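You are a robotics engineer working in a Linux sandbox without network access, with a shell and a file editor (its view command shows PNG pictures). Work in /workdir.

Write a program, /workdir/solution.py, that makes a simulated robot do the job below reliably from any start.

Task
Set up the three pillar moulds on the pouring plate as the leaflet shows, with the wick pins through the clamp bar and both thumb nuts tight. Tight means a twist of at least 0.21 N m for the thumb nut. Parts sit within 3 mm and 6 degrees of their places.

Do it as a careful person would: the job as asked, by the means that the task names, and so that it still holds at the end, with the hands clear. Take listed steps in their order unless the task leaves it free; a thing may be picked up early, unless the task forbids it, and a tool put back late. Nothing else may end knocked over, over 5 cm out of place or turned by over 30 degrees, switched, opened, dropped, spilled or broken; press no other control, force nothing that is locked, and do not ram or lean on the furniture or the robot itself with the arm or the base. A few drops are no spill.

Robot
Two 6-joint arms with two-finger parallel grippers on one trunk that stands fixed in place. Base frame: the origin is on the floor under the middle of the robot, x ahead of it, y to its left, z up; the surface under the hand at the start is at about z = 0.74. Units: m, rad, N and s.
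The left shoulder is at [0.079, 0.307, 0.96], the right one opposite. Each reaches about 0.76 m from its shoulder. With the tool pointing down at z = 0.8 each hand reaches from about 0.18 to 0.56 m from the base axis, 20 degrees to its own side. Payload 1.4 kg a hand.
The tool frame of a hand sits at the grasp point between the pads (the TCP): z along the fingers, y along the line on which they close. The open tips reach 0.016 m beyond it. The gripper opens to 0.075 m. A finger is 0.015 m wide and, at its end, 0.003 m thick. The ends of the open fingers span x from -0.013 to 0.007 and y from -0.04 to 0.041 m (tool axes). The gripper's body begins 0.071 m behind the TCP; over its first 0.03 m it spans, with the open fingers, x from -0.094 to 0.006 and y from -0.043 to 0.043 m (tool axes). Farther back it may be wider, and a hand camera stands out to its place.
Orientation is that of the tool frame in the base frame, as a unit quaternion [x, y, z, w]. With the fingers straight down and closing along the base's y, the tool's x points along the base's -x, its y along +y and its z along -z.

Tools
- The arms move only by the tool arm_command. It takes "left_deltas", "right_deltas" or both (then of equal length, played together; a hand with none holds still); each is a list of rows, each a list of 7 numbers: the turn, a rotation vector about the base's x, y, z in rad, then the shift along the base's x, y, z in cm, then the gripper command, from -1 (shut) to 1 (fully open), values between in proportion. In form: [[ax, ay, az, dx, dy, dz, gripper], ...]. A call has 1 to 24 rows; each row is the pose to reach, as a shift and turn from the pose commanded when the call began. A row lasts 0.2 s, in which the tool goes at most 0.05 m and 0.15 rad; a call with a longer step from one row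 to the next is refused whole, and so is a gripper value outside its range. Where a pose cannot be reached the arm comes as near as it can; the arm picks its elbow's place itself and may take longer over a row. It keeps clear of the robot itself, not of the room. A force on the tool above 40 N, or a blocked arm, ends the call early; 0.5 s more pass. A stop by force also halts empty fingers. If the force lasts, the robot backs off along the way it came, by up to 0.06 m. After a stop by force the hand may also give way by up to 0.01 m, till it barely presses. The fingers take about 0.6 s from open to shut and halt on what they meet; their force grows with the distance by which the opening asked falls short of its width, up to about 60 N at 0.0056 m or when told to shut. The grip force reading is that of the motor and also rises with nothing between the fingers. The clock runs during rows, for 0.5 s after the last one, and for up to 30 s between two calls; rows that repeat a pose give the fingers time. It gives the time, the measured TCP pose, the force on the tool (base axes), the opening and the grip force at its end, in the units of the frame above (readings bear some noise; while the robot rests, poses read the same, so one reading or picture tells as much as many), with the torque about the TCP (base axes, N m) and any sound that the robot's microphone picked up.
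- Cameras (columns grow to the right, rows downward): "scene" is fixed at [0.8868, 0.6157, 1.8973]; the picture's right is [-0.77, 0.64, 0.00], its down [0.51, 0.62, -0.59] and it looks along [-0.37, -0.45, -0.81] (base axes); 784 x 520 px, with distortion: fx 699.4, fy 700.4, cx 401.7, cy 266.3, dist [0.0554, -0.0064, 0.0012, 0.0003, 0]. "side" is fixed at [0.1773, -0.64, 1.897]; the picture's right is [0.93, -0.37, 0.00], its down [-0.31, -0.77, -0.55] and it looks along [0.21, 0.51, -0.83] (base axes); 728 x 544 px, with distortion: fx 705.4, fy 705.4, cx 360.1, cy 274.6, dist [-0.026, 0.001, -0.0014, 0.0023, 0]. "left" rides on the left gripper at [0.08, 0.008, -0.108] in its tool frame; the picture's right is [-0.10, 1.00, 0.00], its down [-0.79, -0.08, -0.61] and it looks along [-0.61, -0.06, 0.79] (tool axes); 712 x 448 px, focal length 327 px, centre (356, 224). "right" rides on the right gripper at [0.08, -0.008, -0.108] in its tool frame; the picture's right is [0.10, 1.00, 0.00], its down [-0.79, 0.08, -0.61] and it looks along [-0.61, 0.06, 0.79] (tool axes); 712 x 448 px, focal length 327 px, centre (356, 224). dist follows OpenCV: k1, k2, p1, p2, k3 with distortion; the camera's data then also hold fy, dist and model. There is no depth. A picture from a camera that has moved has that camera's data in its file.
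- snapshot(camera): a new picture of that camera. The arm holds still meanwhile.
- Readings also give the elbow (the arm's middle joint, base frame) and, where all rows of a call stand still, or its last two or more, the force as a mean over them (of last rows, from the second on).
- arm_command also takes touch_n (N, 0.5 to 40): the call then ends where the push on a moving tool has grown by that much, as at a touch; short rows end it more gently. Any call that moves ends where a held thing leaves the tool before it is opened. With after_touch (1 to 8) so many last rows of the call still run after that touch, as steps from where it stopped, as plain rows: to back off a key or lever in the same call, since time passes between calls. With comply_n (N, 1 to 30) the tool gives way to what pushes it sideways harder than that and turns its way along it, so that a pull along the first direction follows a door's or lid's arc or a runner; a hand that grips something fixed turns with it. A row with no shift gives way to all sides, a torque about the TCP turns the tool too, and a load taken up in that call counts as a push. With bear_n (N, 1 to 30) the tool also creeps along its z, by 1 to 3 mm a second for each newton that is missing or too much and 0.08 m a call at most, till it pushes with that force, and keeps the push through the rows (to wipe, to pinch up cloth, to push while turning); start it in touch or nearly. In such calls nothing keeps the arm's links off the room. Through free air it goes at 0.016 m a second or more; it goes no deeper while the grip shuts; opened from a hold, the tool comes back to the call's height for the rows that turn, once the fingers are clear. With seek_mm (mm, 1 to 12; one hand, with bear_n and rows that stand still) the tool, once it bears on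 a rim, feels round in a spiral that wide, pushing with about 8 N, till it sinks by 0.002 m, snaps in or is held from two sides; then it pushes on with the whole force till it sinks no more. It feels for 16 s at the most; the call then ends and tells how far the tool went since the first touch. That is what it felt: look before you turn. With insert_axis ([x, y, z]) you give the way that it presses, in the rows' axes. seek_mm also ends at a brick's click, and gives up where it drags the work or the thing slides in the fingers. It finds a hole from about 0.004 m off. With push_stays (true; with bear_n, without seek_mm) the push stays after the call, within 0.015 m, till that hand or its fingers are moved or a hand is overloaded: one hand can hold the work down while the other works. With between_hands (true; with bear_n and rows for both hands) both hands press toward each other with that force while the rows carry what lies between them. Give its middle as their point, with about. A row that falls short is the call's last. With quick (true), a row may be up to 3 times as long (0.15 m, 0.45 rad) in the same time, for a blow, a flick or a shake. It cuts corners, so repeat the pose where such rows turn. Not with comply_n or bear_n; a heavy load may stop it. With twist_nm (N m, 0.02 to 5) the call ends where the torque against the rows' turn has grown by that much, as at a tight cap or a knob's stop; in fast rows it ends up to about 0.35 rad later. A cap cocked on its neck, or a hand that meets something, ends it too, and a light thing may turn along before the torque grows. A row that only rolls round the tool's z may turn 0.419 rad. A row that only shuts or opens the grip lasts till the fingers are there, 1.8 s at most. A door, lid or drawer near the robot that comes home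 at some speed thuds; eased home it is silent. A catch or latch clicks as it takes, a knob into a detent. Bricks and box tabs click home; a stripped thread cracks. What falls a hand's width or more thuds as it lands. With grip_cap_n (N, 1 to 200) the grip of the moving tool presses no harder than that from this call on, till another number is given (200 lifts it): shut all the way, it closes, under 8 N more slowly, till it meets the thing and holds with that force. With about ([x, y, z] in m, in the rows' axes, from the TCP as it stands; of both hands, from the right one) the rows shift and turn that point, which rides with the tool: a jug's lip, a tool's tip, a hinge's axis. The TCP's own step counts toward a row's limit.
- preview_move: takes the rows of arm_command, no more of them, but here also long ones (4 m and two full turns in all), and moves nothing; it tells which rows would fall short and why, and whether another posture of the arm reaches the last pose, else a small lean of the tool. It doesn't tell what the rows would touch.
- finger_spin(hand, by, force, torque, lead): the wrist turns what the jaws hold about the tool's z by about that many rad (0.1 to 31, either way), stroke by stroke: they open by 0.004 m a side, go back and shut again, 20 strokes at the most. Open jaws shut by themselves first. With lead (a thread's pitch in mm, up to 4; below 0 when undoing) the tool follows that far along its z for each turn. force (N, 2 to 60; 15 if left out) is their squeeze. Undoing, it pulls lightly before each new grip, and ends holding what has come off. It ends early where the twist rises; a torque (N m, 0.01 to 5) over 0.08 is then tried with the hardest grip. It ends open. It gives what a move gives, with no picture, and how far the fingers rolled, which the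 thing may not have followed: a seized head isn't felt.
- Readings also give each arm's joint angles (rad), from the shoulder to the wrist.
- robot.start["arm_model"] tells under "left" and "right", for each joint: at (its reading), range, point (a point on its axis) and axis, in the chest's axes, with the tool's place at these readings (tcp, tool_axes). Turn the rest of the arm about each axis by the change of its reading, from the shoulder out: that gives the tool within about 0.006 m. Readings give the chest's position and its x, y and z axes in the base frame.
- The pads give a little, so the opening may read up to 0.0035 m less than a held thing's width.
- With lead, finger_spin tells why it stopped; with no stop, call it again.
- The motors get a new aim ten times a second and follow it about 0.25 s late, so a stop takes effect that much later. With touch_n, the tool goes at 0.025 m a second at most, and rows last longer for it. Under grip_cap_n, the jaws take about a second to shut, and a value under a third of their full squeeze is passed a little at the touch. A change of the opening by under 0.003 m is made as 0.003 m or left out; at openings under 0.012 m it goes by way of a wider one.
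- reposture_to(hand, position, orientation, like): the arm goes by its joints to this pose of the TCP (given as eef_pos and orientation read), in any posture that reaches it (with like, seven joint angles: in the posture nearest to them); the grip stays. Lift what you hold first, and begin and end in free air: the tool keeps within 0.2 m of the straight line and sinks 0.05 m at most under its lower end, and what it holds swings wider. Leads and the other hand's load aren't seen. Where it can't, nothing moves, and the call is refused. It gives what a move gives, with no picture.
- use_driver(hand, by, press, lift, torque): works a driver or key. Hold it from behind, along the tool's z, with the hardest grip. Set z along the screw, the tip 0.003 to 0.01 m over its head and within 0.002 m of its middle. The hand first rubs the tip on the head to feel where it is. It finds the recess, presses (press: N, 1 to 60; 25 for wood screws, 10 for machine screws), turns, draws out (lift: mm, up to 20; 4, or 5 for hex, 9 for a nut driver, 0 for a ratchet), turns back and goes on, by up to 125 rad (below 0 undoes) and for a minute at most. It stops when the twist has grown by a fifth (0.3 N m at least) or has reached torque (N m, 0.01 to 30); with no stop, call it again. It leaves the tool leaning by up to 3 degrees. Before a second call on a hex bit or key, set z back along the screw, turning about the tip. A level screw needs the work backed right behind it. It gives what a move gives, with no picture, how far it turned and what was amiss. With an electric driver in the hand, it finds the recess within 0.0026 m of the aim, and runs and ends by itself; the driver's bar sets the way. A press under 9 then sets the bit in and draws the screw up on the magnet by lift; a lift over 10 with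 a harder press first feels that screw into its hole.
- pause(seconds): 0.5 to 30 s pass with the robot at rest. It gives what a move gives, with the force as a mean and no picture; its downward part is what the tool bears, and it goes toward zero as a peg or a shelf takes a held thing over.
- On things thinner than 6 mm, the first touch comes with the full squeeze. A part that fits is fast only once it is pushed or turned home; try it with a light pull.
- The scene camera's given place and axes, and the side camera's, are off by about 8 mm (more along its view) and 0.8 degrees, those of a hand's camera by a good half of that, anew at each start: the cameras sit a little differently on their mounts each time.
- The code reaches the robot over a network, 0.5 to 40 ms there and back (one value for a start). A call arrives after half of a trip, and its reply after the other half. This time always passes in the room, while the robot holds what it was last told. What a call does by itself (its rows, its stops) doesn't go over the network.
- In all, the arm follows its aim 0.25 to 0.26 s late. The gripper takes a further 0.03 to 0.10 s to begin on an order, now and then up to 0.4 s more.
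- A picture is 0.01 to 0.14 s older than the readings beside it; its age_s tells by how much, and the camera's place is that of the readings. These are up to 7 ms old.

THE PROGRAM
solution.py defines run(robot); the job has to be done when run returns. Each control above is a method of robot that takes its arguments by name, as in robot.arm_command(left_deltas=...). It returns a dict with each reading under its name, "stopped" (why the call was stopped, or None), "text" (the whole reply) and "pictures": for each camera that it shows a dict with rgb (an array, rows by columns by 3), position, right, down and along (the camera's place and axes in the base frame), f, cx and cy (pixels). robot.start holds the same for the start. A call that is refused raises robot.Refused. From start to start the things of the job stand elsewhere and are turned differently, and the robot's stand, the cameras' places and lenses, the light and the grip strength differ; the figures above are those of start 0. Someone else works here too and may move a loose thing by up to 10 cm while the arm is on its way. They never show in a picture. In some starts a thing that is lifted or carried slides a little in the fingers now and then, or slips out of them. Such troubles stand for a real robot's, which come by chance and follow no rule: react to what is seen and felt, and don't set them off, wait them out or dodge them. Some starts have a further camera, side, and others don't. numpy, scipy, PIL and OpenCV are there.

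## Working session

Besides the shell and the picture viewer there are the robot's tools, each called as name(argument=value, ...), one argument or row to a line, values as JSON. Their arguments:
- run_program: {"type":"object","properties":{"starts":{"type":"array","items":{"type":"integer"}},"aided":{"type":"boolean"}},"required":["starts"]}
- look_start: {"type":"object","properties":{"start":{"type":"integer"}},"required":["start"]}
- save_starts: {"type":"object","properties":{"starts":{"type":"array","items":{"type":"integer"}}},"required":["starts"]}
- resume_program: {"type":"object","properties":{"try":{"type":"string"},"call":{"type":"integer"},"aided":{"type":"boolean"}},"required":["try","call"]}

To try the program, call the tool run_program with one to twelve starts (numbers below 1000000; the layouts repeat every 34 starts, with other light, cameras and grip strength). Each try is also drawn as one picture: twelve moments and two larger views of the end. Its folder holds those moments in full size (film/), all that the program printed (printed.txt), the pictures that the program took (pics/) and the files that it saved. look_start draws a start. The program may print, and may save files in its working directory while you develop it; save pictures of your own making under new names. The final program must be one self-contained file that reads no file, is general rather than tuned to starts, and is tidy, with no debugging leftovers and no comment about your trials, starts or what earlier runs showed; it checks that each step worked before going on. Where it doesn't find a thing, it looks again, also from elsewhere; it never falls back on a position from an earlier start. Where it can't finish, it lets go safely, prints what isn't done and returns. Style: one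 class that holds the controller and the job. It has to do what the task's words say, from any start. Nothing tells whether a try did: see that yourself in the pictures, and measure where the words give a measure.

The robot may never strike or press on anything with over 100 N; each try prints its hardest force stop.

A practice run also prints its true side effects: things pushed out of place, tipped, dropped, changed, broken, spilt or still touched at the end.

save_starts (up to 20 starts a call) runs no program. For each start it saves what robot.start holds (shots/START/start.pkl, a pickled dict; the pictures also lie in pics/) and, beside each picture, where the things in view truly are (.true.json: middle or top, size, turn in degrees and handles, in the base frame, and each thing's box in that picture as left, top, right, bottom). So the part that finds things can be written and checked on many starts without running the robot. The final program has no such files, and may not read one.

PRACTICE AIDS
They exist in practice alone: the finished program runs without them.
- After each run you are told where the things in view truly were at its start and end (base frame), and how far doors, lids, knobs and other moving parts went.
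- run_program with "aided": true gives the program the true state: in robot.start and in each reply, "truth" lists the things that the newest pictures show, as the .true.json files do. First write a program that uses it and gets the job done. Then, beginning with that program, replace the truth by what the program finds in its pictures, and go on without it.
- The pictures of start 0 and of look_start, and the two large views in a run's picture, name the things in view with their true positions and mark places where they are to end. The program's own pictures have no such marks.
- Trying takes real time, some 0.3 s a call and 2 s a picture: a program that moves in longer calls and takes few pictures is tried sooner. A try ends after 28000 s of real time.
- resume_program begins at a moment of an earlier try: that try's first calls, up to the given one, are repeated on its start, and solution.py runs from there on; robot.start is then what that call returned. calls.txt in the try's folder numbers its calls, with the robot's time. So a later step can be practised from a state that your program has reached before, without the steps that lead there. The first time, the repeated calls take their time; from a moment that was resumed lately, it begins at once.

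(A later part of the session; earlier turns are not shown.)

```bash
cd /workdir; cat src/z_dev.py; cat dev/mk.sh; for f in dev/x2.py dev/x3.py dev/x5.py; do echo "--- $f"; cat $f; done; ls dev runs | head -150
```

```text
import time, pickle, os, traceback
np.set_printoptions(precision=2, suppress=True, linewidth=220)
NM = lambda n: n.replace(' mould', '').replace('pouring ', '').replace('nylon ', '')
Base = MouldRack
say = print


def print(*a, **k):
    if os.getcwd() == '/workdir':
        return say(*a, **k)
    with open('log.txt', 'a') as f:
        say(*a, file=f)


class Dev(Base):
    calls = 0

    def __init__(self, robot):
        super().__init__(robot)
        self.note(robot.start)

    def note(self, r):
        self.now = r.get('truth') or []

    def command(self, arm, aims, **k):
        self.calls += 1
        try:
            return super().command(arm, aims, **k)
        finally:
            ex = {a: b for a, b in self.reply.items() if 'reach' in a or 'sound' in a}
            if self.reply['stopped'] or ex:
                print('   !', self.calls, self.reply['time_s'], self.reply['stopped'], ex, self.where(arm.tool)[:3, 3].round(), round(arm.opening, 1))

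    def anchor(self, arm):
        self.calls += 1
        print('  ANCHOR', self.calls)
        super().anchor(arm)

    def picture(self, arm):
        r = self.robot.snapshot(camera=arm.hand)
        self.calls += 1
        self.note(r)
        if os.path.exists('/workdir/dev/dump'):
            self.dump(f'lk_{self.calls}.pkl', hand=arm.hand, shot=r['pictures'][arm.hand], truth=self.now)
        return r['pictures'][arm.hand]

    def study(self, view):
        t0, arm = time.process_time(), view.arm
        C0 = self.where(arm.camera)
        L0 = arm.load and arm.load.T
        things = list(self.things)
        aligned = super().study(view)
        d = gap(C0, self.where(arm.camera))
        slid = '' if arm.load is None else f' slid {gap(L0, arm.load.T)[:3].round(1)} {(gap(L0, arm.load.T)[3:] / DEG).round(1)}'
        print(f"  look {self.calls} {arm.hand} t={self.reply['time_s']}{'' if aligned else ' UNALIGNED'}", d[:3].round(1), (d[3:] / DEG).round(1),
              ' '.join(f"{t.name[0]}{t.name.split()[-1][:2]}{t.score:.2f}" for t in things if t.score is not None), round(time.process_time() - t0, 1), slid)
        return aligned

    def adopt(self, view, finds):
        print('  finds', [(f.name, round(float(f.fit.score), 2), (self.where(view.arm.camera) @ f.seen)[:2, 3].round().tolist()) for f in sorted(finds, key=lambda f: -f.fit.score)], round(time.process_time()))
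        super().adopt(view, finds)

    def forget(self, thing):
        print('  FORGET', thing.name, self.where(thing)[:3, 3].round(), thing.score)
        super().forget(thing)

    def compare(self, things=None):
        for t in things or self.things:
            W = self.where(t)
            c = put(W, t.shape.middle)[0]
            cands = [x for x in self.now if NM(x['name']) == t.name]
            if cands:
                x = min(cands, key=lambda x: np.linalg.norm(1000 * np.array(x['centre']) - c))
                pl = [p for p in self.now if NM(p['name']) == 'plate']
                rel = pl and put(inv(pose([*(1000 * np.array(pl[0]['centre'][:2])), BOARD], yaw=heading(self.where(self.plate)))), 1000 * np.array([x['centre']]))[0].round(1)
                print('   cmp', t.name, c.round(1), (c - 1000 * np.array(x['centre'])).round(1), round(heading(W) / DEG, 1), x.get('yaw'), 'tilt', x.get('tilt'), 'rel', rel)

    def dump(self, name, **more):
        nodes = [t for t in self.nodes if hasattr(t, 'shape')]
        shapes = [t.shape for t in nodes]
        for t in nodes:
            t.shape = None if t.shape is self.kit[t.name] else t.shape
        d = {k: v for k, v in self.__dict__.items() if k not in ('robot', 'kit')}
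        d['reply'] = {k: v for k, v in self.reply.items() if k != 'pictures'}
        pickle.dump({**d, **more}, open(name, 'wb'))
        for t, shape in zip(nodes, shapes):
            t.shape = shape

    def save(self, stage):
        self.stage = stage
        self.dump(f'ck_{self.calls}.pkl')
        print(f'CHECKPOINT stage {stage} call {self.calls} t={self.reply["time_s"]} cpu={time.process_time():.0f} clock={time.strftime("%H:%M:%S")}')

    @classmethod
    def load(cls, name, robot=None):
        m = cls.__new__(cls)
        m.__dict__.update(pickle.load(open(name, 'rb')))
        m.robot, m.kit = robot, kit()
        if 'picture' in m.__dict__:
            m.shot = m.__dict__.pop('picture')
        for t in m.nodes:
            if hasattr(t, 'shape'):
                t.tries = getattr(t, 'tries', 0)
                t.shape = t.shape or m.kit[t.name]
        return m

    @classmethod
    def start(cls, robot):
        if robot.start.get('time_s', 0) == 0 and 'arm_model' in robot.start:
            m = cls(robot)
            m.stage = 0
            return m
        return cls.load(open('/workdir/dev/resume.txt').read().strip(), robot)

    def settle(self, arm, T, points, *a):
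        n = self.calls
        ok = super().settle(arm, T, points, *a)
        if not ok or self.calls - n > 3:
            print('  settle', ok, self.calls - n, (put(self.where(arm.tool), points) - put(T, points)).round(1).tolist(), 'sag', (1000 * arm.sag).round(), 'fr', (1000 * arm.friction).round())
        return ok

    def jaws(self, arm, opening, **k):
        super().jaws(arm, opening, **k)
        if k:
            print('  jaws', round(arm.opening, 1), self.reply[arm.hand + '_finger_force'])

    def approach(self, thing, plan):
        if plan.cost < np.inf:
            print(' grasp', thing.name, round(plan.cost, 1), plan.arm.hand, round(np.arccos(-plan.link[2, 2]) / DEG))
        super().approach(thing, plan)

    def draw_plate(self):
        self.chatty = True
        try:
            super().draw_plate()
        finally:
            self.chatty = False
            self.compare()

    def glide(self, arm, T, **k):
        done = super().glide(arm, T, **k)
        if getattr(self, 'chatty', 0) and 'wrench' in k:
            print('   pull', k['wrench'][:3].round(), gap(self.where(arm.tool), T)[:3].round(1), (gap(self.where(arm.tool), T)[3:] / DEG).round(1), self.reply[arm.hand + '_ft_force'])
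        return done

    def short_of(self, thing, seat):
        off = super().short_of(thing, seat)
        print('    off', off[:3].round(1), (off[3:] / DEG).round(1), [self.reply[h + '_ft_force'] for h in HANDS if self.arms[h].load is thing])
        return off

    def release(self, arm, *a):
        thing = arm.load
        try:
            super().release(arm, *a)
        finally:
            self.compare([thing])

    def twist_felt(self, arm, nut):
        tq = super().twist_felt(arm, nut)
        print(f'    twist {tq:.2f} yaw {heading(self.where(arm.tool)) / DEG:.0f} h {nut.T[2, 3] - CLAMPED:.1f}', self.reply[arm.hand + '_ft_force'], round(arm.opening, 1),
              [(x['centre'][2], x.get('yaw')) for x in self.now if x['name'][-3:] == 'nut'])
        return tq

    def swing(self, point):
        s = super().swing(point)
        print(' swing', s.arm.hand, round(s.value, 1), (s.yaws[[0, -1]] / DEG).round(), round(np.arccos(-s.link[2, 2]) / DEG))
        return s

    def attempt(self, step):
        def logged():
            try:
                return step()
            except Exception as e:
                print(' TROUBLE', self.calls, self.reply['time_s'], repr(e))
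                say('TROUBLE', self.calls, str(e)[:60])
                open('truth.txt', 'a').write(f"{self.calls} {[(NM(x['name']), x['centre'], x.get('tilt')) for x in self.now]}\n")
                self.dump(f'tr_{self.calls}.pkl')
                raise
        return super().attempt(logged)

    def go(self, last=99):
        for i, (name, step) in enumerate(self.steps()):
            if self.stage <= i <= last:
                print('STEP', i, name)
                trouble = self.attempt(step)
                if trouble:
                    print('FAILED', name, trouble)
                    say('FAILED', name, trouble)
                    break
                self.save(i + 1)
        print('let go', self.attempt(self.let_go), self.reply['time_s'])
#!/bin/bash
# usage: mk.sh experiment-file
cd /workdir; cat src/[a-y]_*.py src/z_dev.py $1 > solution.py; python3 -c "import ast;ast.parse(open('/workdir/solution.py').read())"
--- dev/x2.py


def run(robot):
    Dev.start(robot).go()
--- dev/x3.py


def run(robot):
    Dev.start(robot).go(4)
--- dev/x5.py


def run(robot):
    Dev.start(robot).go(1)
dev:
armcls.txt
base.py
crop.py
dump
e2.py
e3.py
e4.py
e5.py
e6.py
ed1.py
fake.py
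feas.py
fing.pkl
fing.py
free.py
fs.py
held.py
hook.py
ins.py
j1.py
j2.py
j3.py
kin.py
lk.py
mk.sh
mont.py
mv.py
o1.py
p1.py
pl.py
pull.py
q1.py
q2.py
q3.py
resume.txt
sheet.py
src_v1
src_v2
src_v3
t1.py
t10.py
t11.py
t12.py
t2.py
t3.py
t4.py
t5.py
t6.py
t7.py
t8.py
t8b.py
t8c.py
t9.py
tab.py
tri.py
vis0.py
ws.py
x1.py
x10.py
x11.py
x12.py
x2.py
x3.py
x4.py
x5.py
x6.py
x7.py
x8.py
x9.py
zoom.py

runs:
003_start7
004_start0
005_start0
006_start0
007_start21
008_start21
009_start21
010_start0
011_start21
012_start21
013_start21
014_start21
015_start21
016_start21
017_start21
018_start21
019_start21
020_start21
021_start21
022_start21
023_start21
024_start21
025_start21
026_start21
027_start21
028_start21
029_start0
029_start23
029_start5
030_start0
030_start23
030_start5
031_start23
032_start23
033_start0
033_start12
033_start14
033_start16
033_start23
033_start27
033_start28
033_start3
033_start33
033_start5
033_start6
033_start9
034_start12
035_start12
036_start6
037_start6
038_start12
038_start14
038_start3
038_start6
039_start6
040_start0
040_start1
040_start10
040_start12
040_start14
040_start17
040_start20
040_start23
040_start28
040_start30
040_start33
040_start6
041_start0
041_start10
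041_start14
041_start23
042_start10
042_start14
042_start15
043_start14
043_start15
044_start1
```

```bash
cd /workdir; for d in runs/044_*; do echo "== $d"; grep -E "TROUBLE|FAILED|FORGET|  !|let go" $d/log.txt | cut -c1-220; done; ls runs/044_start10 | head -30; du -sh runs; df -h . | tail -1; nproc
```

```text
== runs/044_start1
   ! 42 92.8 stopped in row 3 (left hand): the arm was blocked (hand on something outside); the commanded pose is now the measured one {} [569. 184. 781.] 75.1
 TROUBLE 42 92.8 RuntimeError('the left arm was stopped')
 TROUBLE 167 269.5 RuntimeError('the wick pin does not sit in its place')
   ! 594 941.5 stopped in row 16 (left hand): the torque grew by the amount asked; the commanded pose is now the measured one {} [518.  60. 900.] 28.4
   ! 605 959.2 stopped in row 3 (left hand): the torque grew by the amount asked; the commanded pose is now the measured one {} [514. 314. 898.] 28.4
let go None 996.4
== runs/044_start10
 TROUBLE 324 479.9 RuntimeError('the clamp bar does not go home')
 TROUBLE 357 510.4 RuntimeError('the clamp bar does not go home')
 TROUBLE 388 539.7 RuntimeError('the clamp bar does not go home')
   ! 728 1097.2 stopped in row 3 (left hand): the torque grew by the amount asked; the commanded pose is now the measured one {} [499.  20. 899.] 28.4
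   ! 739 1112.1 stopped in row 3 (left hand): the torque grew by the amount asked; the commanded pose is now the measured one {} [510. 277. 898.] 28.4
   ! 742 1115.2 stopped in row 2 (left hand): the torque grew by the amount asked; the commanded pose is now the measured one {} [510. 278. 898.] 28.4
let go None 1149.7
== runs/044_start12
  FORGET round tube [338. 158. 751.] 0.28697124528902374
  FORGET square tube [334.  99. 751.] 0.27743371331891586
  FORGET thumb nut [ 429. -197.  751.] 0.20074002661130794
  FORGET thumb nut [ 429. -197.  751.] 0.20074002661130794
 TROUBLE 356 559.2 RuntimeError('the thumb nut is not where it was')
   ! 546 947.8 stopped in row 5 (right hand): the torque grew by the amount asked; the commanded pose is now the measured one {} [388.  -6. 900.] 28.3
   ! 558 973.2 stopped in row 14 (left hand): the torque grew by the amount asked; the commanded pose is now the measured one {} [396. 252. 897.] 28.3
let go None 1034.3
== runs/044_start14
 TROUBLE 161 271.0 RuntimeError('the wick pin does not sit in its place')
  FORGET clamp bar [420.  40. 770.] 1.1147284972814198
   ! 302 461.4 stopped in row 4 (left hand): the held thing left the tool; the commanded pose is now the measured one {} [421.  75. 788.] 0.0
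 TROUBLE 302 461.4 RuntimeError('the clamp bar slipped out of the fingers')
 TROUBLE 382 563.7 RuntimeError('the collar does not go home')
   ! 692 1085.9 stopped in row 13 (right hand): the torque grew by the amount asked; the commanded pose is now the measured one {} [523. -93. 901.] 28.4
   ! 709 1121.2 stopped in row 15 (left hand): the torque grew by the amount asked; the commanded pose is now the measured one {} [527. 167. 901.] 28.4
   ! 720 1132.0 stopped in row 2 (left hand): the torque grew by the amount asked; the commanded pose is now the measured one {} [526. 166. 897.] 28.1
let go None 1186.5
== runs/044_start15
  FORGET wick pin [624. 351. 751.] 0.20123692710317354
   ! 39 94.8 stopped in row 3 (left hand): the arm was blocked (hand on something outside); the commanded pose is now the measured one {} [558. 187. 777.] 75.0
 TROUBLE 39 94.8 RuntimeError('the left arm was stopped')
 TROUBLE 263 408.0 RuntimeError('the clamp bar has to be taken anew')
  FORGET collar [ 457. -125.  751.] 0.19324959128184604
  FORGET collar [ 457. -125.  751.] 0.19324959128184604
 TROUBLE 295 454.7 RuntimeError('the collar is not where it was')
   ! 592 991.3 stopped in row 13 (left hand): the torque grew by the amount asked; the commanded pose is now the measured one {} [497.  65. 899.] 28.5
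   ! 603 1013.6 stopped in row 16 (left hand): the torque grew by the amount asked; the commanded pose is now the measured one {} [510. 322. 899.] 28.3
let go None 1058.2
== runs/044_start18
  FORGET thumb nut [488.  54. 893.] 1.007888443161983
   ! 327 488.8 stopped in row 10 (left hand): the held thing left the tool; the commanded pose is now the measured one {} [488.  54. 910.] 0.0
 TROUBLE 327 488.8 RuntimeError('the thumb nut slipped out of the fingers')
   ! 544 878.0 stopped in row 6 (left hand): the torque grew by the amount asked; the commanded pose is now the measured one {} [505. 154. 897.] 28.4
   ! 562 909.5 stopped in row 14 (left hand): the torque grew by the amount asked; the commanded pose is now the measured one {} [497. 414. 899.] 28.4
   ! 582 930.9 stopped in row 2 (left hand): the torque grew by the amount asked; the commanded pose is now the measured one {} [506. 156. 899.] 28.0
let go None 952.9
== runs/044_start2
  FORGET wick pin [489. -50. 751.] 0.24677205786027975
  FORGET clamp bar [360. 197. 751.] 0.08676121125514136
  FORGET thumb nut [511.  -1. 899.] 1.0293201227939408
   ! 380 552.4 stopped in row 10 (right hand): the held thing left the tool; the commanded pose is now the measured one {} [506.  -4. 916.] 0.0
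 TROUBLE 380 552.4 RuntimeError('the thumb nut slipped out of the fingers')
 TROUBLE 397 579.7 RuntimeError('the way to the plate is blocked')
   ! 587 960.1 stopped in row 12 (left hand): the torque grew by the amount asked; the commanded pose is now the measured one {} [501.  59. 899.] 28.6
   ! 589 962.3 stopped in row 2 (left hand): the torque grew by the amount asked; the commanded pose is now the measured one {} [502.  59. 899.] 28.6
   ! 609 995.2 stopped in row 6 (left hand): the torque grew by the amount asked; the commanded pose is now the measured one {} [498. 315. 899.] 28.4
let go None 1036.0
== runs/044_start24
  FORGET square seal [557. 383. 772.] 0.6800779497082353
   ! 81 154.8 stopped in row 4 (left hand): the held thing left the tool; the commanded pose is now the measured one {} [558. 383. 802.] 23.8
 TROUBLE 81 154.8 RuntimeError('the square seal slipped out of the fingers')
  FORGET hexagon tube [353. -75. 751.] 0.2126704824864965
  FORGET collar [ 417. -166.  751.] 0.05052640373518147
  FORGET hexagon tube [353. -75. 751.] 0.2126704824864965
 TROUBLE 190 291.9 RuntimeError('the hexagon tube is not where it was')
   ! 638 1003.8 stopped in row 3 (left hand): the torque grew by the amount asked; the commanded pose is now the measured one {} [510.  25. 898.] 28.4
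   ! 659 1046.7 stopped in row 9 (left hand): the torque grew by the amount asked; the commanded pose is now the measured one {} [516. 283. 899.] 28.4
let go None 1080.2
== runs/044_start28
  FORGET square seal [501.  74. 893.] 1.0495255996713433
   ! 80 152.7 stopped in row 15 (left hand): the held thing left the tool; the commanded pose is now the measured one {} [499.  75. 922.] 4.4
 TROUBLE 80 152.7 RuntimeError('the square seal slipped out of the fingers')
 TROUBLE 164 342.0 RuntimeError('no square seal is to be seen')
 TROUBLE 164 342.0 RuntimeError('no square seal is to be seen')
 TROUBLE 164 342.0 RuntimeError('no square seal is to be seen')
 TROUBLE 164 342.0 RuntimeError('no square seal is to be seen')
 TROUBLE 164 342.0 RuntimeError('no square seal is to be seen')
FAILED square seal at the square pocket no square seal is to be seen
let go None 346.4
== runs/044_start7
   ! 533 936.6 stopped in row 5 (right hand): the torque grew by the amount asked; the commanded pose is now the measured one {} [453. -69. 900.] 28.2
   ! 551 971.9 stopped in row 7 (left hand): the torque grew by the amount asked; the commanded pose is now the measured one {} [459. 192. 898.] 29.1
let go None 1031.4
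calls.txt
ck_120.pkl
ck_143.pkl
ck_170.pkl
ck_202.pkl
ck_224.pkl
ck_250.pkl
ck_27.pkl
ck_273.pkl
ck_406.pkl
ck_41.pkl
ck_437.pkl
ck_467.pkl
ck_492.pkl
ck_515.pkl
ck_600.pkl
ck_66.pkl
ck_733.pkl
ck_748.pkl
ck_757.pkl
ck_767.pkl
ck_96.pkl
film
film.png
lk_101.pkl
lk_109.pkl
lk_11.pkl
lk_111.pkl
lk_116.pkl
lk_120.pkl
7.2G	runs
/dev/vda        252G  8.9G   73G  11% /
2
```

```bash
cd /workdir; cat dev/fake.py; cat dev/lk.py dev/pl.py dev/crop.py dev/ed1.py
```

```text
"""Offline smoke test: perfect kinematics, no pictures."""
import sys,json,glob; sys.path.insert(0,'/workdir/dev')
from t2 import layout
exec(''.join(open(f).read() for f in sorted(glob.glob('/workdir/src/[a-z]_*.py'))))
import collections,inspect
names=collections.Counter(l.split('def ')[1].split('(')[0] for f in sorted(glob.glob('/workdir/src/[b-y]_*.py')) for l in open(f) if l.startswith('    def '))
assert max(names.values())==1,names.most_common(2)
FRICTION*=0; STIFFNESS=STIFFNESS*1e9
class Robot:
    class Refused(Exception): pass
    def __init__(s,start): s.start=start; s.r={k:v for k,v in start.items() if k!='pictures'}; s.r['stopped']=None; s.n=0; s.low=99
    def arm_command(s,left_deltas=None,right_deltas=None,**o):
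        m=s.m; hand='left' if left_deltas else 'right'; arm=m.arms[hand]; rows=np.array(left_deltas or right_deltas)
        assert len(rows)<=24 and np.abs(rows[:,6]).max()<=1
        P=np.array([moved(arm.aim,np.r_[10*r[3:6],r[:3]]) for r in rows]); st=gap(np.r_[[arm.aim],P[:-1]],P); k=3 if o.get('quick') else 1
        assert np.linalg.norm(st[:,:3],axis=1).max()<=50*k and np.linalg.norm(st[:,3:],axis=1).max()<=.15*k
        q=arm.q
        for T in P: q,miss=m.backward(arm,T,q,arm.limits,8)
        r=s.r=dict(s.r); T=m.forward(arm,q)[0]
        r[hand+'_eef_pos']=T[:3,3]/1000; r[hand+'_orientation']=Rotation.from_matrix(T[:3,:3]).as_quat(); j=np.zeros(7); j[JOINTS]=q; r[hand+'_joint angles']=j
        w=(rows[-1,6]+1)/2*OPEN; r[hand+'_wrist_torque']=[0,0,0]; r[hand+'_ft_force']=[0,0,0]
        r[hand+'_finger_force']=5
        if w<1:
            p=put(T,PAD[None])[0]; t=arm.load or min(m.things,key=lambda t:np.linalg.norm(m.where(t)[:3,3]+[0,0,t.shape.tips+4]-p)); w=t.shape.width-.5
            if t.placed and t.name=='thumb nut':
                t.T[2,3]+=gap(arm.reading,T)[5]*1.25/2/np.pi; r[hand+'_wrist_torque']=[0,0,max(0,(130.2-t.T[2,3])*2)]
                if 'twist_nm' in o and t.T[2,3]<130.1: t.T[2,3]=130.1; r['stopped']='the torque grew'
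                else: r['stopped']=None
        else: r['stopped']=None
        r[hand+'_width']=w/1000; r['time_s']=round(r['time_s']+.2*len(rows)+.5,1); s.n+=1
        return r
class Fake(Base):
    def look(s,arm):
        for t in s.things: t.score=1.
        return Record(aligned=True)
    def survey(s): pass
    def approach(s,t,p):
        s.log.append(f"{t.name[0]}{t.name.split()[-1][0]}{p.arm.hand[0].upper()}{np.arccos(-p.link[2,2])/DEG:.0f}" if p.cost<np.inf else 'INF'); super().approach(t,p)
    def swing(s,p):
        w=super().swing(p); s.log.append(f"~{w.arm.hand[0].upper()}{np.arccos(-w.link[2,2])/DEG:.0f}/{np.ptp(w.yaws)/DEG:.0f}"); return w
    def attempt(s,step):
        def logged():
            try: return step()
            except RuntimeError as e: s.log.append(f'<<{e}>>'); raise
        return super().attempt(logged)
def world(k,cls=Fake):
    s0=pickle.load(open(f'/workdir/shots/{k}/start.pkl','rb'))
    tr=sum((json.load(open(f))['things'] for f in glob.glob(f'/workdir/shots/{k}/pics/*.true.json')),[])
    r=Robot(s0); m=r.m=cls(r); m.log=[]
    for n,T in layout(tr):
        if n=='board': continue
        if n=='clamp bar':
            b=[t for t in tr if t['name']==n]
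            if b: T=pose([*(1000*np.array(b[0]['centre'][:2])),751],yaw=b[0]['yaw']*DEG)
        t=m.add_thing(NM(n),T)
    m.plate=m.things[0]; m.site=m.where(m.plate)
    return m
if __name__=='__main__':
  for k in [int(a) for a in sys.argv[1:]] or range(34):
    m=world(k); t0=time.time(); m.run()
    print(k,m.site[:2,3].round(),'pull',round(np.linalg.norm((m.site-m.where(m.plate))[:2,3])),'calls',m.robot.n,'t',m.reply['time_s'],'cpu',round(time.time()-t0),' '.join(m.log),flush=True)
import sys,glob
exec(''.join(open(f).read() for f in sorted(glob.glob('/workdir/src/[a-z]_*.py'))))
def draw(m,view,things=None,scale=2):
    im=cv2.resize(np.clip(view.image,0,255).astype('uint8'),None,fx=scale,fy=scale,interpolation=cv2.INTER_CUBIC)
    for t in things or m.things:
        T=m.expect(view,t)[0]; e=m.outline(view,t.shape,m.blockers(view,t),T)
        for u,v in m.pixels(view,put(T,e.points)): cv2.circle(im,(int((u+.5)*scale),int((v+.5)*scale)),1,(255,0,0) if t.score is None or t.score<GOOD else (0,255,0),-1)
    return im
def replay(f):
    m=Dev.load(f); a=m.arms[m.hand]; v=m.view(a,m.shot); return m,a,v
if __name__=='__main__':
    out=[]
    for f in sys.argv[1:]:
        m,a,v=replay(f); m.study(v); print([(t.name,round(t.score,2)) for t in m.things if t.score is not None])
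        out.append(draw(m,v)[::-1,::-1])
    cv2.imwrite('/workdir/v/m.png',np.vstack(out)[...,::-1])
import sys; sys.path.insert(0,'/workdir/dev')
from lk import *
out=[]
for f in sys.argv[2:]:
    m,a,v=replay(f); m.study(v); ts=[t for t in m.things if sys.argv[1] in t.name]
    im=draw(m,v,ts,2)[::-1,::-1]; raw=draw(m,v,[Record()][:0] or None,2)[::-1,::-1] if 0 else cv2.resize(np.clip(v.image,0,255).astype('uint8'),None,fx=2,fy=2,interpolation=cv2.INTER_CUBIC)[::-1,::-1]
    out.append(np.hstack([raw[:620,330:1100],im[:620,330:1100]]))
cv2.imwrite('/workdir/v/m.png',np.vstack(out)[...,::-1])
"""crop.py name files... : crops around a thing, raw and overlaid"""
import sys; sys.path.insert(0,'/workdir/dev')
from lk import *
name=sys.argv[1]; cols=[]
for f in sys.argv[2:]:
    m,a,v=replay(f); ts=[t for t in m.things if name in t.name]
    t=min(ts,key=lambda t:np.linalg.norm(m.where(t)[:3,3]-m.where(a.tool)[:3,3]))
    m.study(v); T=m.expect(v,t)[0]; c=m.pixels(v,put(T,t.shape.middle))[0]; r=int(min(220,1.35*t.shape.radius*v.f/T[2,3]+14)); k=200/r
    M=np.array([[-k,0,200+k*c[0]],[0,-k,200+k*c[1]]]); raw=cv2.warpAffine(np.clip(v.image,0,255).astype('uint8'),M,(400,400),flags=cv2.INTER_CUBIC); im=raw.copy()
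    for u in m.things+[t]*all(t is not u for u in m.things):
        U=m.expect(v,u)[0]; e=m.outline(v,u.shape,m.blockers(v,u),U)
        for p in m.pixels(v,put(U,e.points))@M[:,:2].T+M[:,2]: cv2.circle(im,tuple(int(round(x)) for x in p),1,(0,255,0) if u is t else (0,120,255),-1)
    cv2.putText(raw,f.split('start')[1][:-4],(5,18),0,.6,(255,255,0),2); cols.append(np.vstack([raw,im]))
cv2.imwrite('/workdir/v/m.png',np.hstack(cols)[...,::-1])
import re
def sub(f, a, b, n=1):
    s=open(f).read(); assert s.count(a)>=1, (f,a); open(f,'w').write(s.replace(a,b) if n==0 else s.replace(a,b,n))
if __name__=='__main__':
    H='src/a_head.py'
    sub(H,"NEEDED = {","""CLAMPED = 130.                          # the height of a tight nut over the board
# height: of the seat, entry: above it, where the part meets its guide, over: from where it comes down,
# force: that pushes it home, short: how far it may stay above the seat, aside: from where the seat is first seen
SEATS = {name: Record(**dict(zip(('height', 'entry', 'over', 'force', 'short', 'aside'), numbers))) for name, numbers in dict(
    seal=(12, 5, 22, 7, 2, 0), pin=(24, 8, 25, 7, 2, 0), tube=(24, 8, 118, 10, 2, 0), bar=(109, 33.5, 48, 7, 2, -45),
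    collar=(121, 21.5, 38, 0, 3, 0), nut=(135, 7.5, 25, 6, 5.8, 0)).items()}
NEEDED = {""")
    sub(H,"STEP = 7.5 * DEG                        # by how much a nut is turned in a row\n",
        "STEP, FINE = 7.5 * DEG, 4 * DEG         # by how much a loose and a snug nut are turned in a row\nSNUG, TIGHT = .15, .33                  # torques in N m, the second with a margin for the joints' friction\n")
    sub(H,"def pose(place","""def require(condition, trouble):
    if not condition:
        raise RuntimeError(trouble)


def seen(thing):
    return thing.score is not None and thing.score > GOOD


def pose(place""")
    sub(H,"def flats(sides)","""def upright(T):
    \"\"\"The pose of a part that stands on the board under T.\"\"\"
    return pose([*T[:2, 3], BOARD], yaw=heading(T))


def flats(sides)""")
    B='src/b_belief.py'
    sub(B,"        self.plate = self.site = None\n","        self.plate = self.site = None\n        self.lost, self.strayed = [], set()\n")
    sub(B,"""        self.things.append(self.add_node(T, None, self.resting(30, 20), name=name, shape=self.kit[name], placed=False))
        return self.things[-1]
""","""        self.things.append(self.add_node(T, None, self.resting(30, 20), name=name, shape=self.kit[name], score=None,
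                                         placed=False, astray=False, snug=False))
        return self.things[-1]

    def forget(self, thing):
        \"\"\"Marks a thing that has left its place to be searched for.\"\"\"
        W = self.where(thing)
        if thing is self.plate:
            self.reset(thing, upright(W), None, self.resting(3, 3))
            thing.astray = True
        else:
            self.things = [t for t in self.things if t is not thing]
            self.lost.append(W[:3, 3])
        self.strayed.add(thing.name)
""")
    sub(B,"grip=OPEN, load=None,","grip=OPEN, load=None, held=0.,")
    V='src/c_vision.py'
    sub(V,"""                thing.score = self.measure(view, thing, self.slack(thing))
""","""                thing.score = self.measure(view, thing, self.slack(thing))
                if thing.score is None or thing.score > GOOD or thing.placed or thing is self.plate:
                    continue
                if thing.parent is not None:
                    thing.score = self.measure(view, thing, 12 * self.slack(thing) + spread(0, 2, 2, 0))
                elif thing.score < GOOD / 2 and thing.name not in self.strayed:
                    self.forget(thing)
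""")
    sub(V,"""    def vacant(self, points, margin=8):""","""    def vacant(self, points, margin=8, skip=None):""")
    sub(V,"""            if thing.parent is None:
                faces""","""            if thing.parent is None and thing is not skip:
                faces""")
    sub(V,"self.add_thing(find.name, pose([*W[:2, 3], BOARD], yaw=heading(W))))","self.add_thing(find.name, upright(W)))")
    sub(V,"            arm.grip = OPEN\n","            arm.grip = OPEN if arm.load is None else arm.grip\n")
    sub(V,"""        raise RuntimeError('the pouring plate is not to be seen')
""","""        raise RuntimeError('the pouring plate is not to be seen')

    def find_plate_again(self):
        if self.peer(self.where(self.plate)[:3, 3]) and not seen(self.plate):
            rack = [t for t in self.things if t is self.plate or t.parent is self.plate]
            self.things = [t for t in self.things if not any(t is part for part in rack)]
            try:
                self.plate = self.find_plate(30)
            finally:
                self.things += [t for t in rack if t.parent is not None or t is self.plate]
            for thing in rack:
                thing.parent = thing.parent and self.plate
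        self.plate.astray = False
""")
    sub(V,"""    def find_plate(self):
        yaws = np.r_[-102:-77:3, 78:103:3] * DEG
""","""    def find_plate(self, askew=12):
        \"\"\"Searches for the plate, which lies across the robot's way give or take so many degrees.\"\"\"
        yaws = np.add.outer([-90, 90], np.arange(-askew, askew + 1, 3)).ravel() * DEG
""")
    M='src/d_motion.py'
    sub(M,"""    def call(self, tool, **arguments):
        self.reply = getattr(self.robot, tool)(**arguments)
        for arm in self.arms.values():
            self.read(arm)
""","""    def command(self, arm, aims, **options):
        \"\"\"One call with commanded poses as its rows. Returns whether the arm got through them all.\"\"\"
        steps = gap(arm.aim, aims)
        rows = np.c_[steps[:, 3:], steps[:, :3] / 10, np.full(len(steps), 2 * arm.grip / OPEN - 1)]
        self.reply = self.robot.arm_command(**{arm.hand + '_deltas': rows.tolist()}, **options)
        for each in self.arms.values():
            self.read(each)
        stop = self.reply['stopped'] or ''
        through = not stop and not any('reach' in key for key in self.reply)
        arm.aim = aims[-1] if through else arm.reading
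        for each in self.arms.values():
            if each.load is not None and (each.opening < .6 * each.held or each is arm and 'left the tool' in stop):
                thing, each.load = each.load, None
                self.forget(thing)
                raise RuntimeError(f'the {thing.name} slipped out of the fingers')
        require(not stop or 'torque grew' in stop, f'the {arm.hand} arm was stopped')
        return through
""")
    s=open(M).read(); i=s.index("    def play(self"); j=s.index("    def drive(self")
    s=s[:i]+'''    def play(self, arm, aims, **options):
        """Plays commanded poses, in as many rows and calls as they take."""
        rows, last = [], arm.aim
        for aim in aims:
            step = gap(last, aim)
            count = 1 + int(max(np.linalg.norm(step[:3]) / 48, np.linalg.norm(step[3:]) / .145) / (3 if 'quick' in options else 1))
            rows += [moved(last, step * (i + 1) / count) for i in range(count)]
            last = aim
        return all(self.command(arm, chunk, **options) for chunk in np.array_split(np.array(rows), (len(rows) + 23) // 24))

'''+s[j:]
    open(M,'w').write(s)
    P='src/e_plan.py'
    sub(P,"link, price = grip(shape, tilt, along), 2 * tilt + abs(along) / 50","link = pose(yaw=np.pi / 2 * (thing is self.plate)) @ grip(shape, tilt, along)\n                price = 2 * tilt + abs(along) / 50")
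    J='src/f_job.py'
    sub(J,"        arm.load = thing\n\n    def lift","        arm.load, arm.held = thing, arm.opening\n\n    def lift")
    sub(J,"""        if not seen(thing) and thing is not arm.load and not thing.placed:
""","""        if not seen(thing) and not thing.placed:
""")
    sub(J,"""        self.sight(arm, thing)
        arm.grip = min(shape.width + 18, OPEN)
        self.glide(arm, target(16))
        self.sight(arm, thing)
""","""        self.sight(arm, thing)
        require(not self.lost, 'something has been moved')
        arm.grip = min(shape.width + 18, OPEN)
        self.glide(arm, target(16))
        self.sight(arm, thing)
""")
    sub(J,"""            rise = np.clip(BOARD + SEATS[arm.load.name.split()[-1]].height + SEATS[arm.load.name.split()[-1]].over - W[2, 3], 5, 120)
""","""            way = SEATS[arm.load.name.split()[-1]]
            rise = np.clip(BOARD + way.height + way.over - W[2, 3], 5, 120)
""")
    sub(J,"""        def sight_both():
            self.sight(arm, thing)
""","""        def sight_both():
            self.look(arm)
""")
    sub(J,"""        self.release(arm, seat, self.plate, spread(.5, way.short / 3, .5, 1))
""","""        above = pose([0, 0, max(self.short_of(thing, seat)[2] - 1.5, 0)])
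        self.release(arm, seat @ above, self.plate, spread(.5, way.short / 3, .5, 1))
""")
    sub(J,"""        self.reset(thing, pose(seat[:3, 3], yaw=heading(thing.T)), self.plate, spread(.2, .05, .05, .5))
        thing.placed, thing.snug = True, False
""","""        height = thing.T[2, 3] if name == 'thumb nut' else seat[2, 3]
        self.reset(thing, pose([*seat[:2, 3], height], yaw=heading(thing.T)), self.plate, spread(.2, .05, .05, .5))
        thing.placed = True
""")
```

View /workdir/runs/044_start28/film.png

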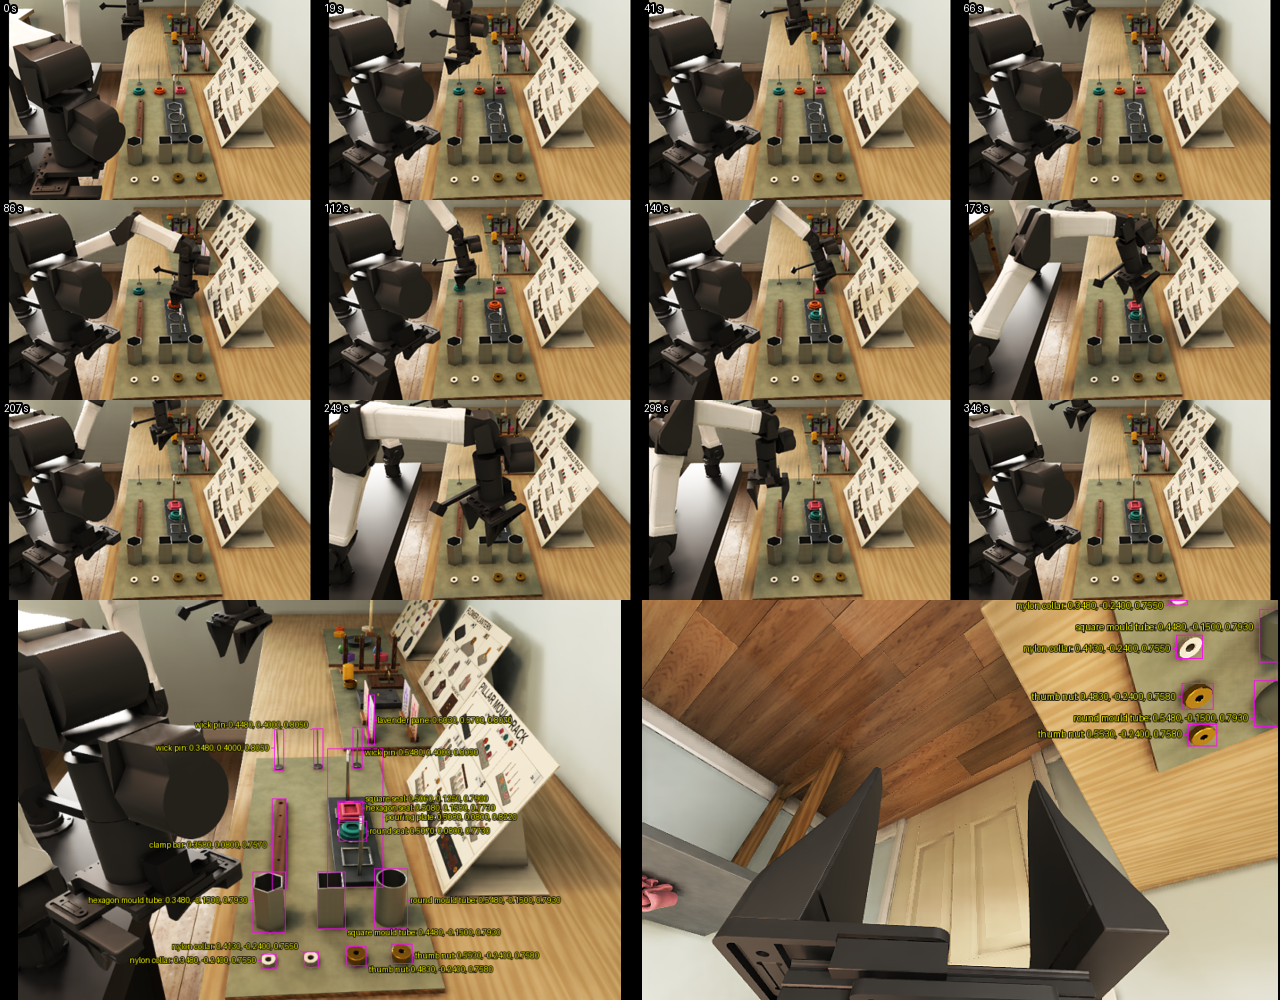

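```bash
cd /workdir; sed -n '/STEP 4/,$p' runs/044_start28/log.txt | cut -c1-200 | head -60; cat runs/044_start28/truth.txt | tail -1; sed -n 70,85p runs/044_start28/calls.txt | cut -c1-200
```

```text
STEP 4 square seal at the square pocket
 grasp square seal 1.4 left 20
  look 68 left t=137.2 [-0.3  0.   0.4] [-0.3  0.1 -0.1] ppl0.98 hse1.00 wpi0.93 sse1.01 0.2 
  look 70 left t=139.0 [0.1 0.4 0.5] [ 0.   0.2 -0. ] ppl0.93 wpi0.99 sse1.05 0.1 
  settle True 7 [[0.1, -1.2, 0.7]] sag [-1.  3. -2.  1.  0.  1.] fr [2. 8. 4. 4. 5. 3.]
  jaws 35.0 8.2
  FORGET square seal [501.  74. 893.] 1.0495255996713433
   ! 80 152.7 stopped in row 15 (left hand): the held thing left the tool; the commanded pose is now the measured one {} [499.  75. 922.] 4.4
 TROUBLE 80 152.7 RuntimeError('the square seal slipped out of the fingers')
  ANCHOR 81
  look 83 left t=156.1 [-0.2  0.8 -0.4] [-0.1  0.1 -0. ] ppl1.02 cba1.15 hse0.73 rse0.84 0.2 
  finds [] 35
  look 85 left t=158.6 [0.7 0.7 0.7] [ 0.  -0.   0.3] ppl0.93 cba1.18 hse0.56 rse0.79 stu0.98 htu1.15 0.2 
  finds [] 36
  look 90 right t=172.9 [1.3 1.1 0.6] [-0.2  0.   0.1] ppl1.02 cba1.15 rse0.94 rtu1.16 0.2 
  finds [] 37
  look 92 right t=175.4 [ 0.1  1.4 -0. ] [-0.   0.   0.2] ppl1.13 cba1.02 rtu1.10 stu1.03 tnu0.96 0.2 
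  finds [] 37
  look 94 right t=179.2 [ 1.3 -0.4  0.4] [-0.1 -0.2 -0.2] ppl1.03 cba1.06 rtu1.12 0.1 
  finds [] 38
  look 99 left t=193.7 [0.1 0.1 0. ] [ 0.  -0.1  0.1] ppl1.07 cba1.18 hse0.68 rse0.69 0.1 
  finds [] 38
  look 101 left t=196.6 [ 0.1 -0.7 -0.3] [-0.1  0.  -0.2] ppl1.02 cba1.20 wpi1.15 hse0.70 0.1 
  finds [] 39
  look 103 left t=199.5 [-0.6  0.2 -0.4] [-0.1  0.  -0.1] ppl1.00 cba1.15 hse0.66 rse0.82 wpi1.08 0.2 
  finds [] 40
  look 105 left t=203.0 [ 0.  -0.1 -0.1] [-0.1 -0.  -0.2] ppl0.98 cba1.21 wpi1.14 wpi1.10 0.1 
  finds [] 40
  look 107 left t=206.9 [-1.  -0.1  0.6] [-0.1  0.  -0.1] ppl1.08 wpi1.12 wpi1.13 0.1 
  finds [] 41
  look 109 left t=209.4 [-0.2  0.5  0. ] [-0.1  0.1 -0. ] wpi1.13 0.1 
  finds [] 41
  look 112 right t=218.9 [ 0.2 -0.4 -0.4] [-0.1  0.1  0. ] ppl1.01 rtu1.09 stu1.14 tnu0.92 0.2 
  finds [] 42
  look 114 right t=222.2 [0. 0. 0.] [ 0.   0.  -0.1] ppl1.09 cba1.09 rtu1.01 cco1.08 stu1.03 tnu0.93 tnu1.00 cco1.16 htu1.07 0.2 
  finds [] 42
  look 116 right t=225.5 [ 0.4 -0.6  0.3] [ 0.1 -0.1  0. ] ppl1.11 cba1.12 cco0.92 stu0.96 cco1.02 htu1.01 0.1 
  finds [] 43
  look 119 left t=235.7 [-0.1  1.   1.1] [-0.4  0.1  0.1] ppl0.96 cba1.15 hse0.49 rse0.92 rtu1.08 0.1 
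  finds [] 44
  look 121 left t=238.2 [0.1 0.3 0.5] [-0.1  0.2  0.2] ppl1.00 cba1.13 rse0.89 rtu1.04 stu1.11 0.2 
  finds [] 44
  look 126 right t=253.1 [-0.2  0.6  0.8] [-0.4  0.1  0.1] ppl1.01 cba1.04 rtu1.13 stu1.15 htu1.09 0.1 
  finds [] 45
  look 129 right t=260.6 [-0.1 -0.9  1.1] [-0.   0.1 -0. ] ppl0.89 hse0.37 rse0.89 rtu0.95 stu0.97 htu1.08 0.2 
  finds [] 45
  look 134 left t=273.6 [-0.2  0.7  0.8] [-0.2  0.1  0.1] ppl0.96 hse0.46 rse0.93 rtu1.13 0.2 
  finds [] 46
  look 136 left t=276.8 [-0.5  0.2  0.2] [-0.1 -0.1  0. ] ppl0.89 wpi1.08 hse0.64 wpi1.17 rse0.84 0.2 
  finds [] 46
  look 138 left t=279.7 [0.2 0.4 0.3] [ 0.1 -0.1  0.1] ppl1.00 cba1.13 hse0.60 wpi1.11 rse0.83 0.2 
  finds [] 47
  look 140 left t=282.2 [0.2 0.  0.2] [ 0.  -0.2  0.1] ppl1.06 cba1.19 0.1 
  finds [] 47
  look 142 left t=284.7 [-0.4  0.1 -0.1] [ 0.  -0.  -0.1] ppl1.02 cba1.18 stu1.06 htu1.05 0.1 
  finds [] 48
  look 146 right t=298.2 [-0.1 -0.3 -0.1] [ 0.1  0.  -0.1] ppl1.06 cba1.01 rtu1.08 stu1.06 htu1.08 0.1 
  finds [] 49
  look 149 right t=306.3 [-1.   1.3  0.3] [ 0.2 -0.   0.1] rtu1.09 cco1.03 stu1.14 tnu0.93 tnu0.93 0.2 
  finds [] 49
164 [('plate', [0.508, 0.08, 0.822], 0), ('hexagon seal', [0.508, 0.158, 0.773], 0), ('wick pin', [0.548, 0.4, 0.805], 0), ('hexagon tube', [0.348, -0.15, 0.793], 0), ('round seal', [0.507, 0.08, 0.773], 0), ('wick pin', [0.448, 0.4, 0.805], 0), ('round tube', [0.548, -0.15, 0.793], 0), ('square seal', [0.506, 0.125, 0.79], 14), ('wick pin', [0.348, 0.4, 0.805], 0), ('square tube', [0.448, -0.15, 0.793], 0), ('clamp bar', [0.358, 0.08, 0.757], 0), ('collar', [0.348, -0.24, 0.755], 0), ('collar', [0.413, -0.24, 0.755], 0), ('thumb nut', [0.483, -0.24, 0.758], 0), ('thumb nut', [0.553, -0.24, 0.758], 0), ('lavender pane', [0.603, 0.57, 0.807], 0)]
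70 139.0 s snapshot
71 140.1 s arm_command
72 140.8 s arm_command
73 141.6 s arm_command
74 142.3 s arm_command
75 143.1 s arm_command
76 143.8 s arm_command
77 144.6 s arm_command
78 146.1 s arm_command
79 147.4 s arm_command
80 152.7 s arm_command
81 153.5 s reposture_to
82 156.1 s arm_command
83 156.1 s snapshot
84 158.6 s arm_command
85 158.6 s snapshot
```

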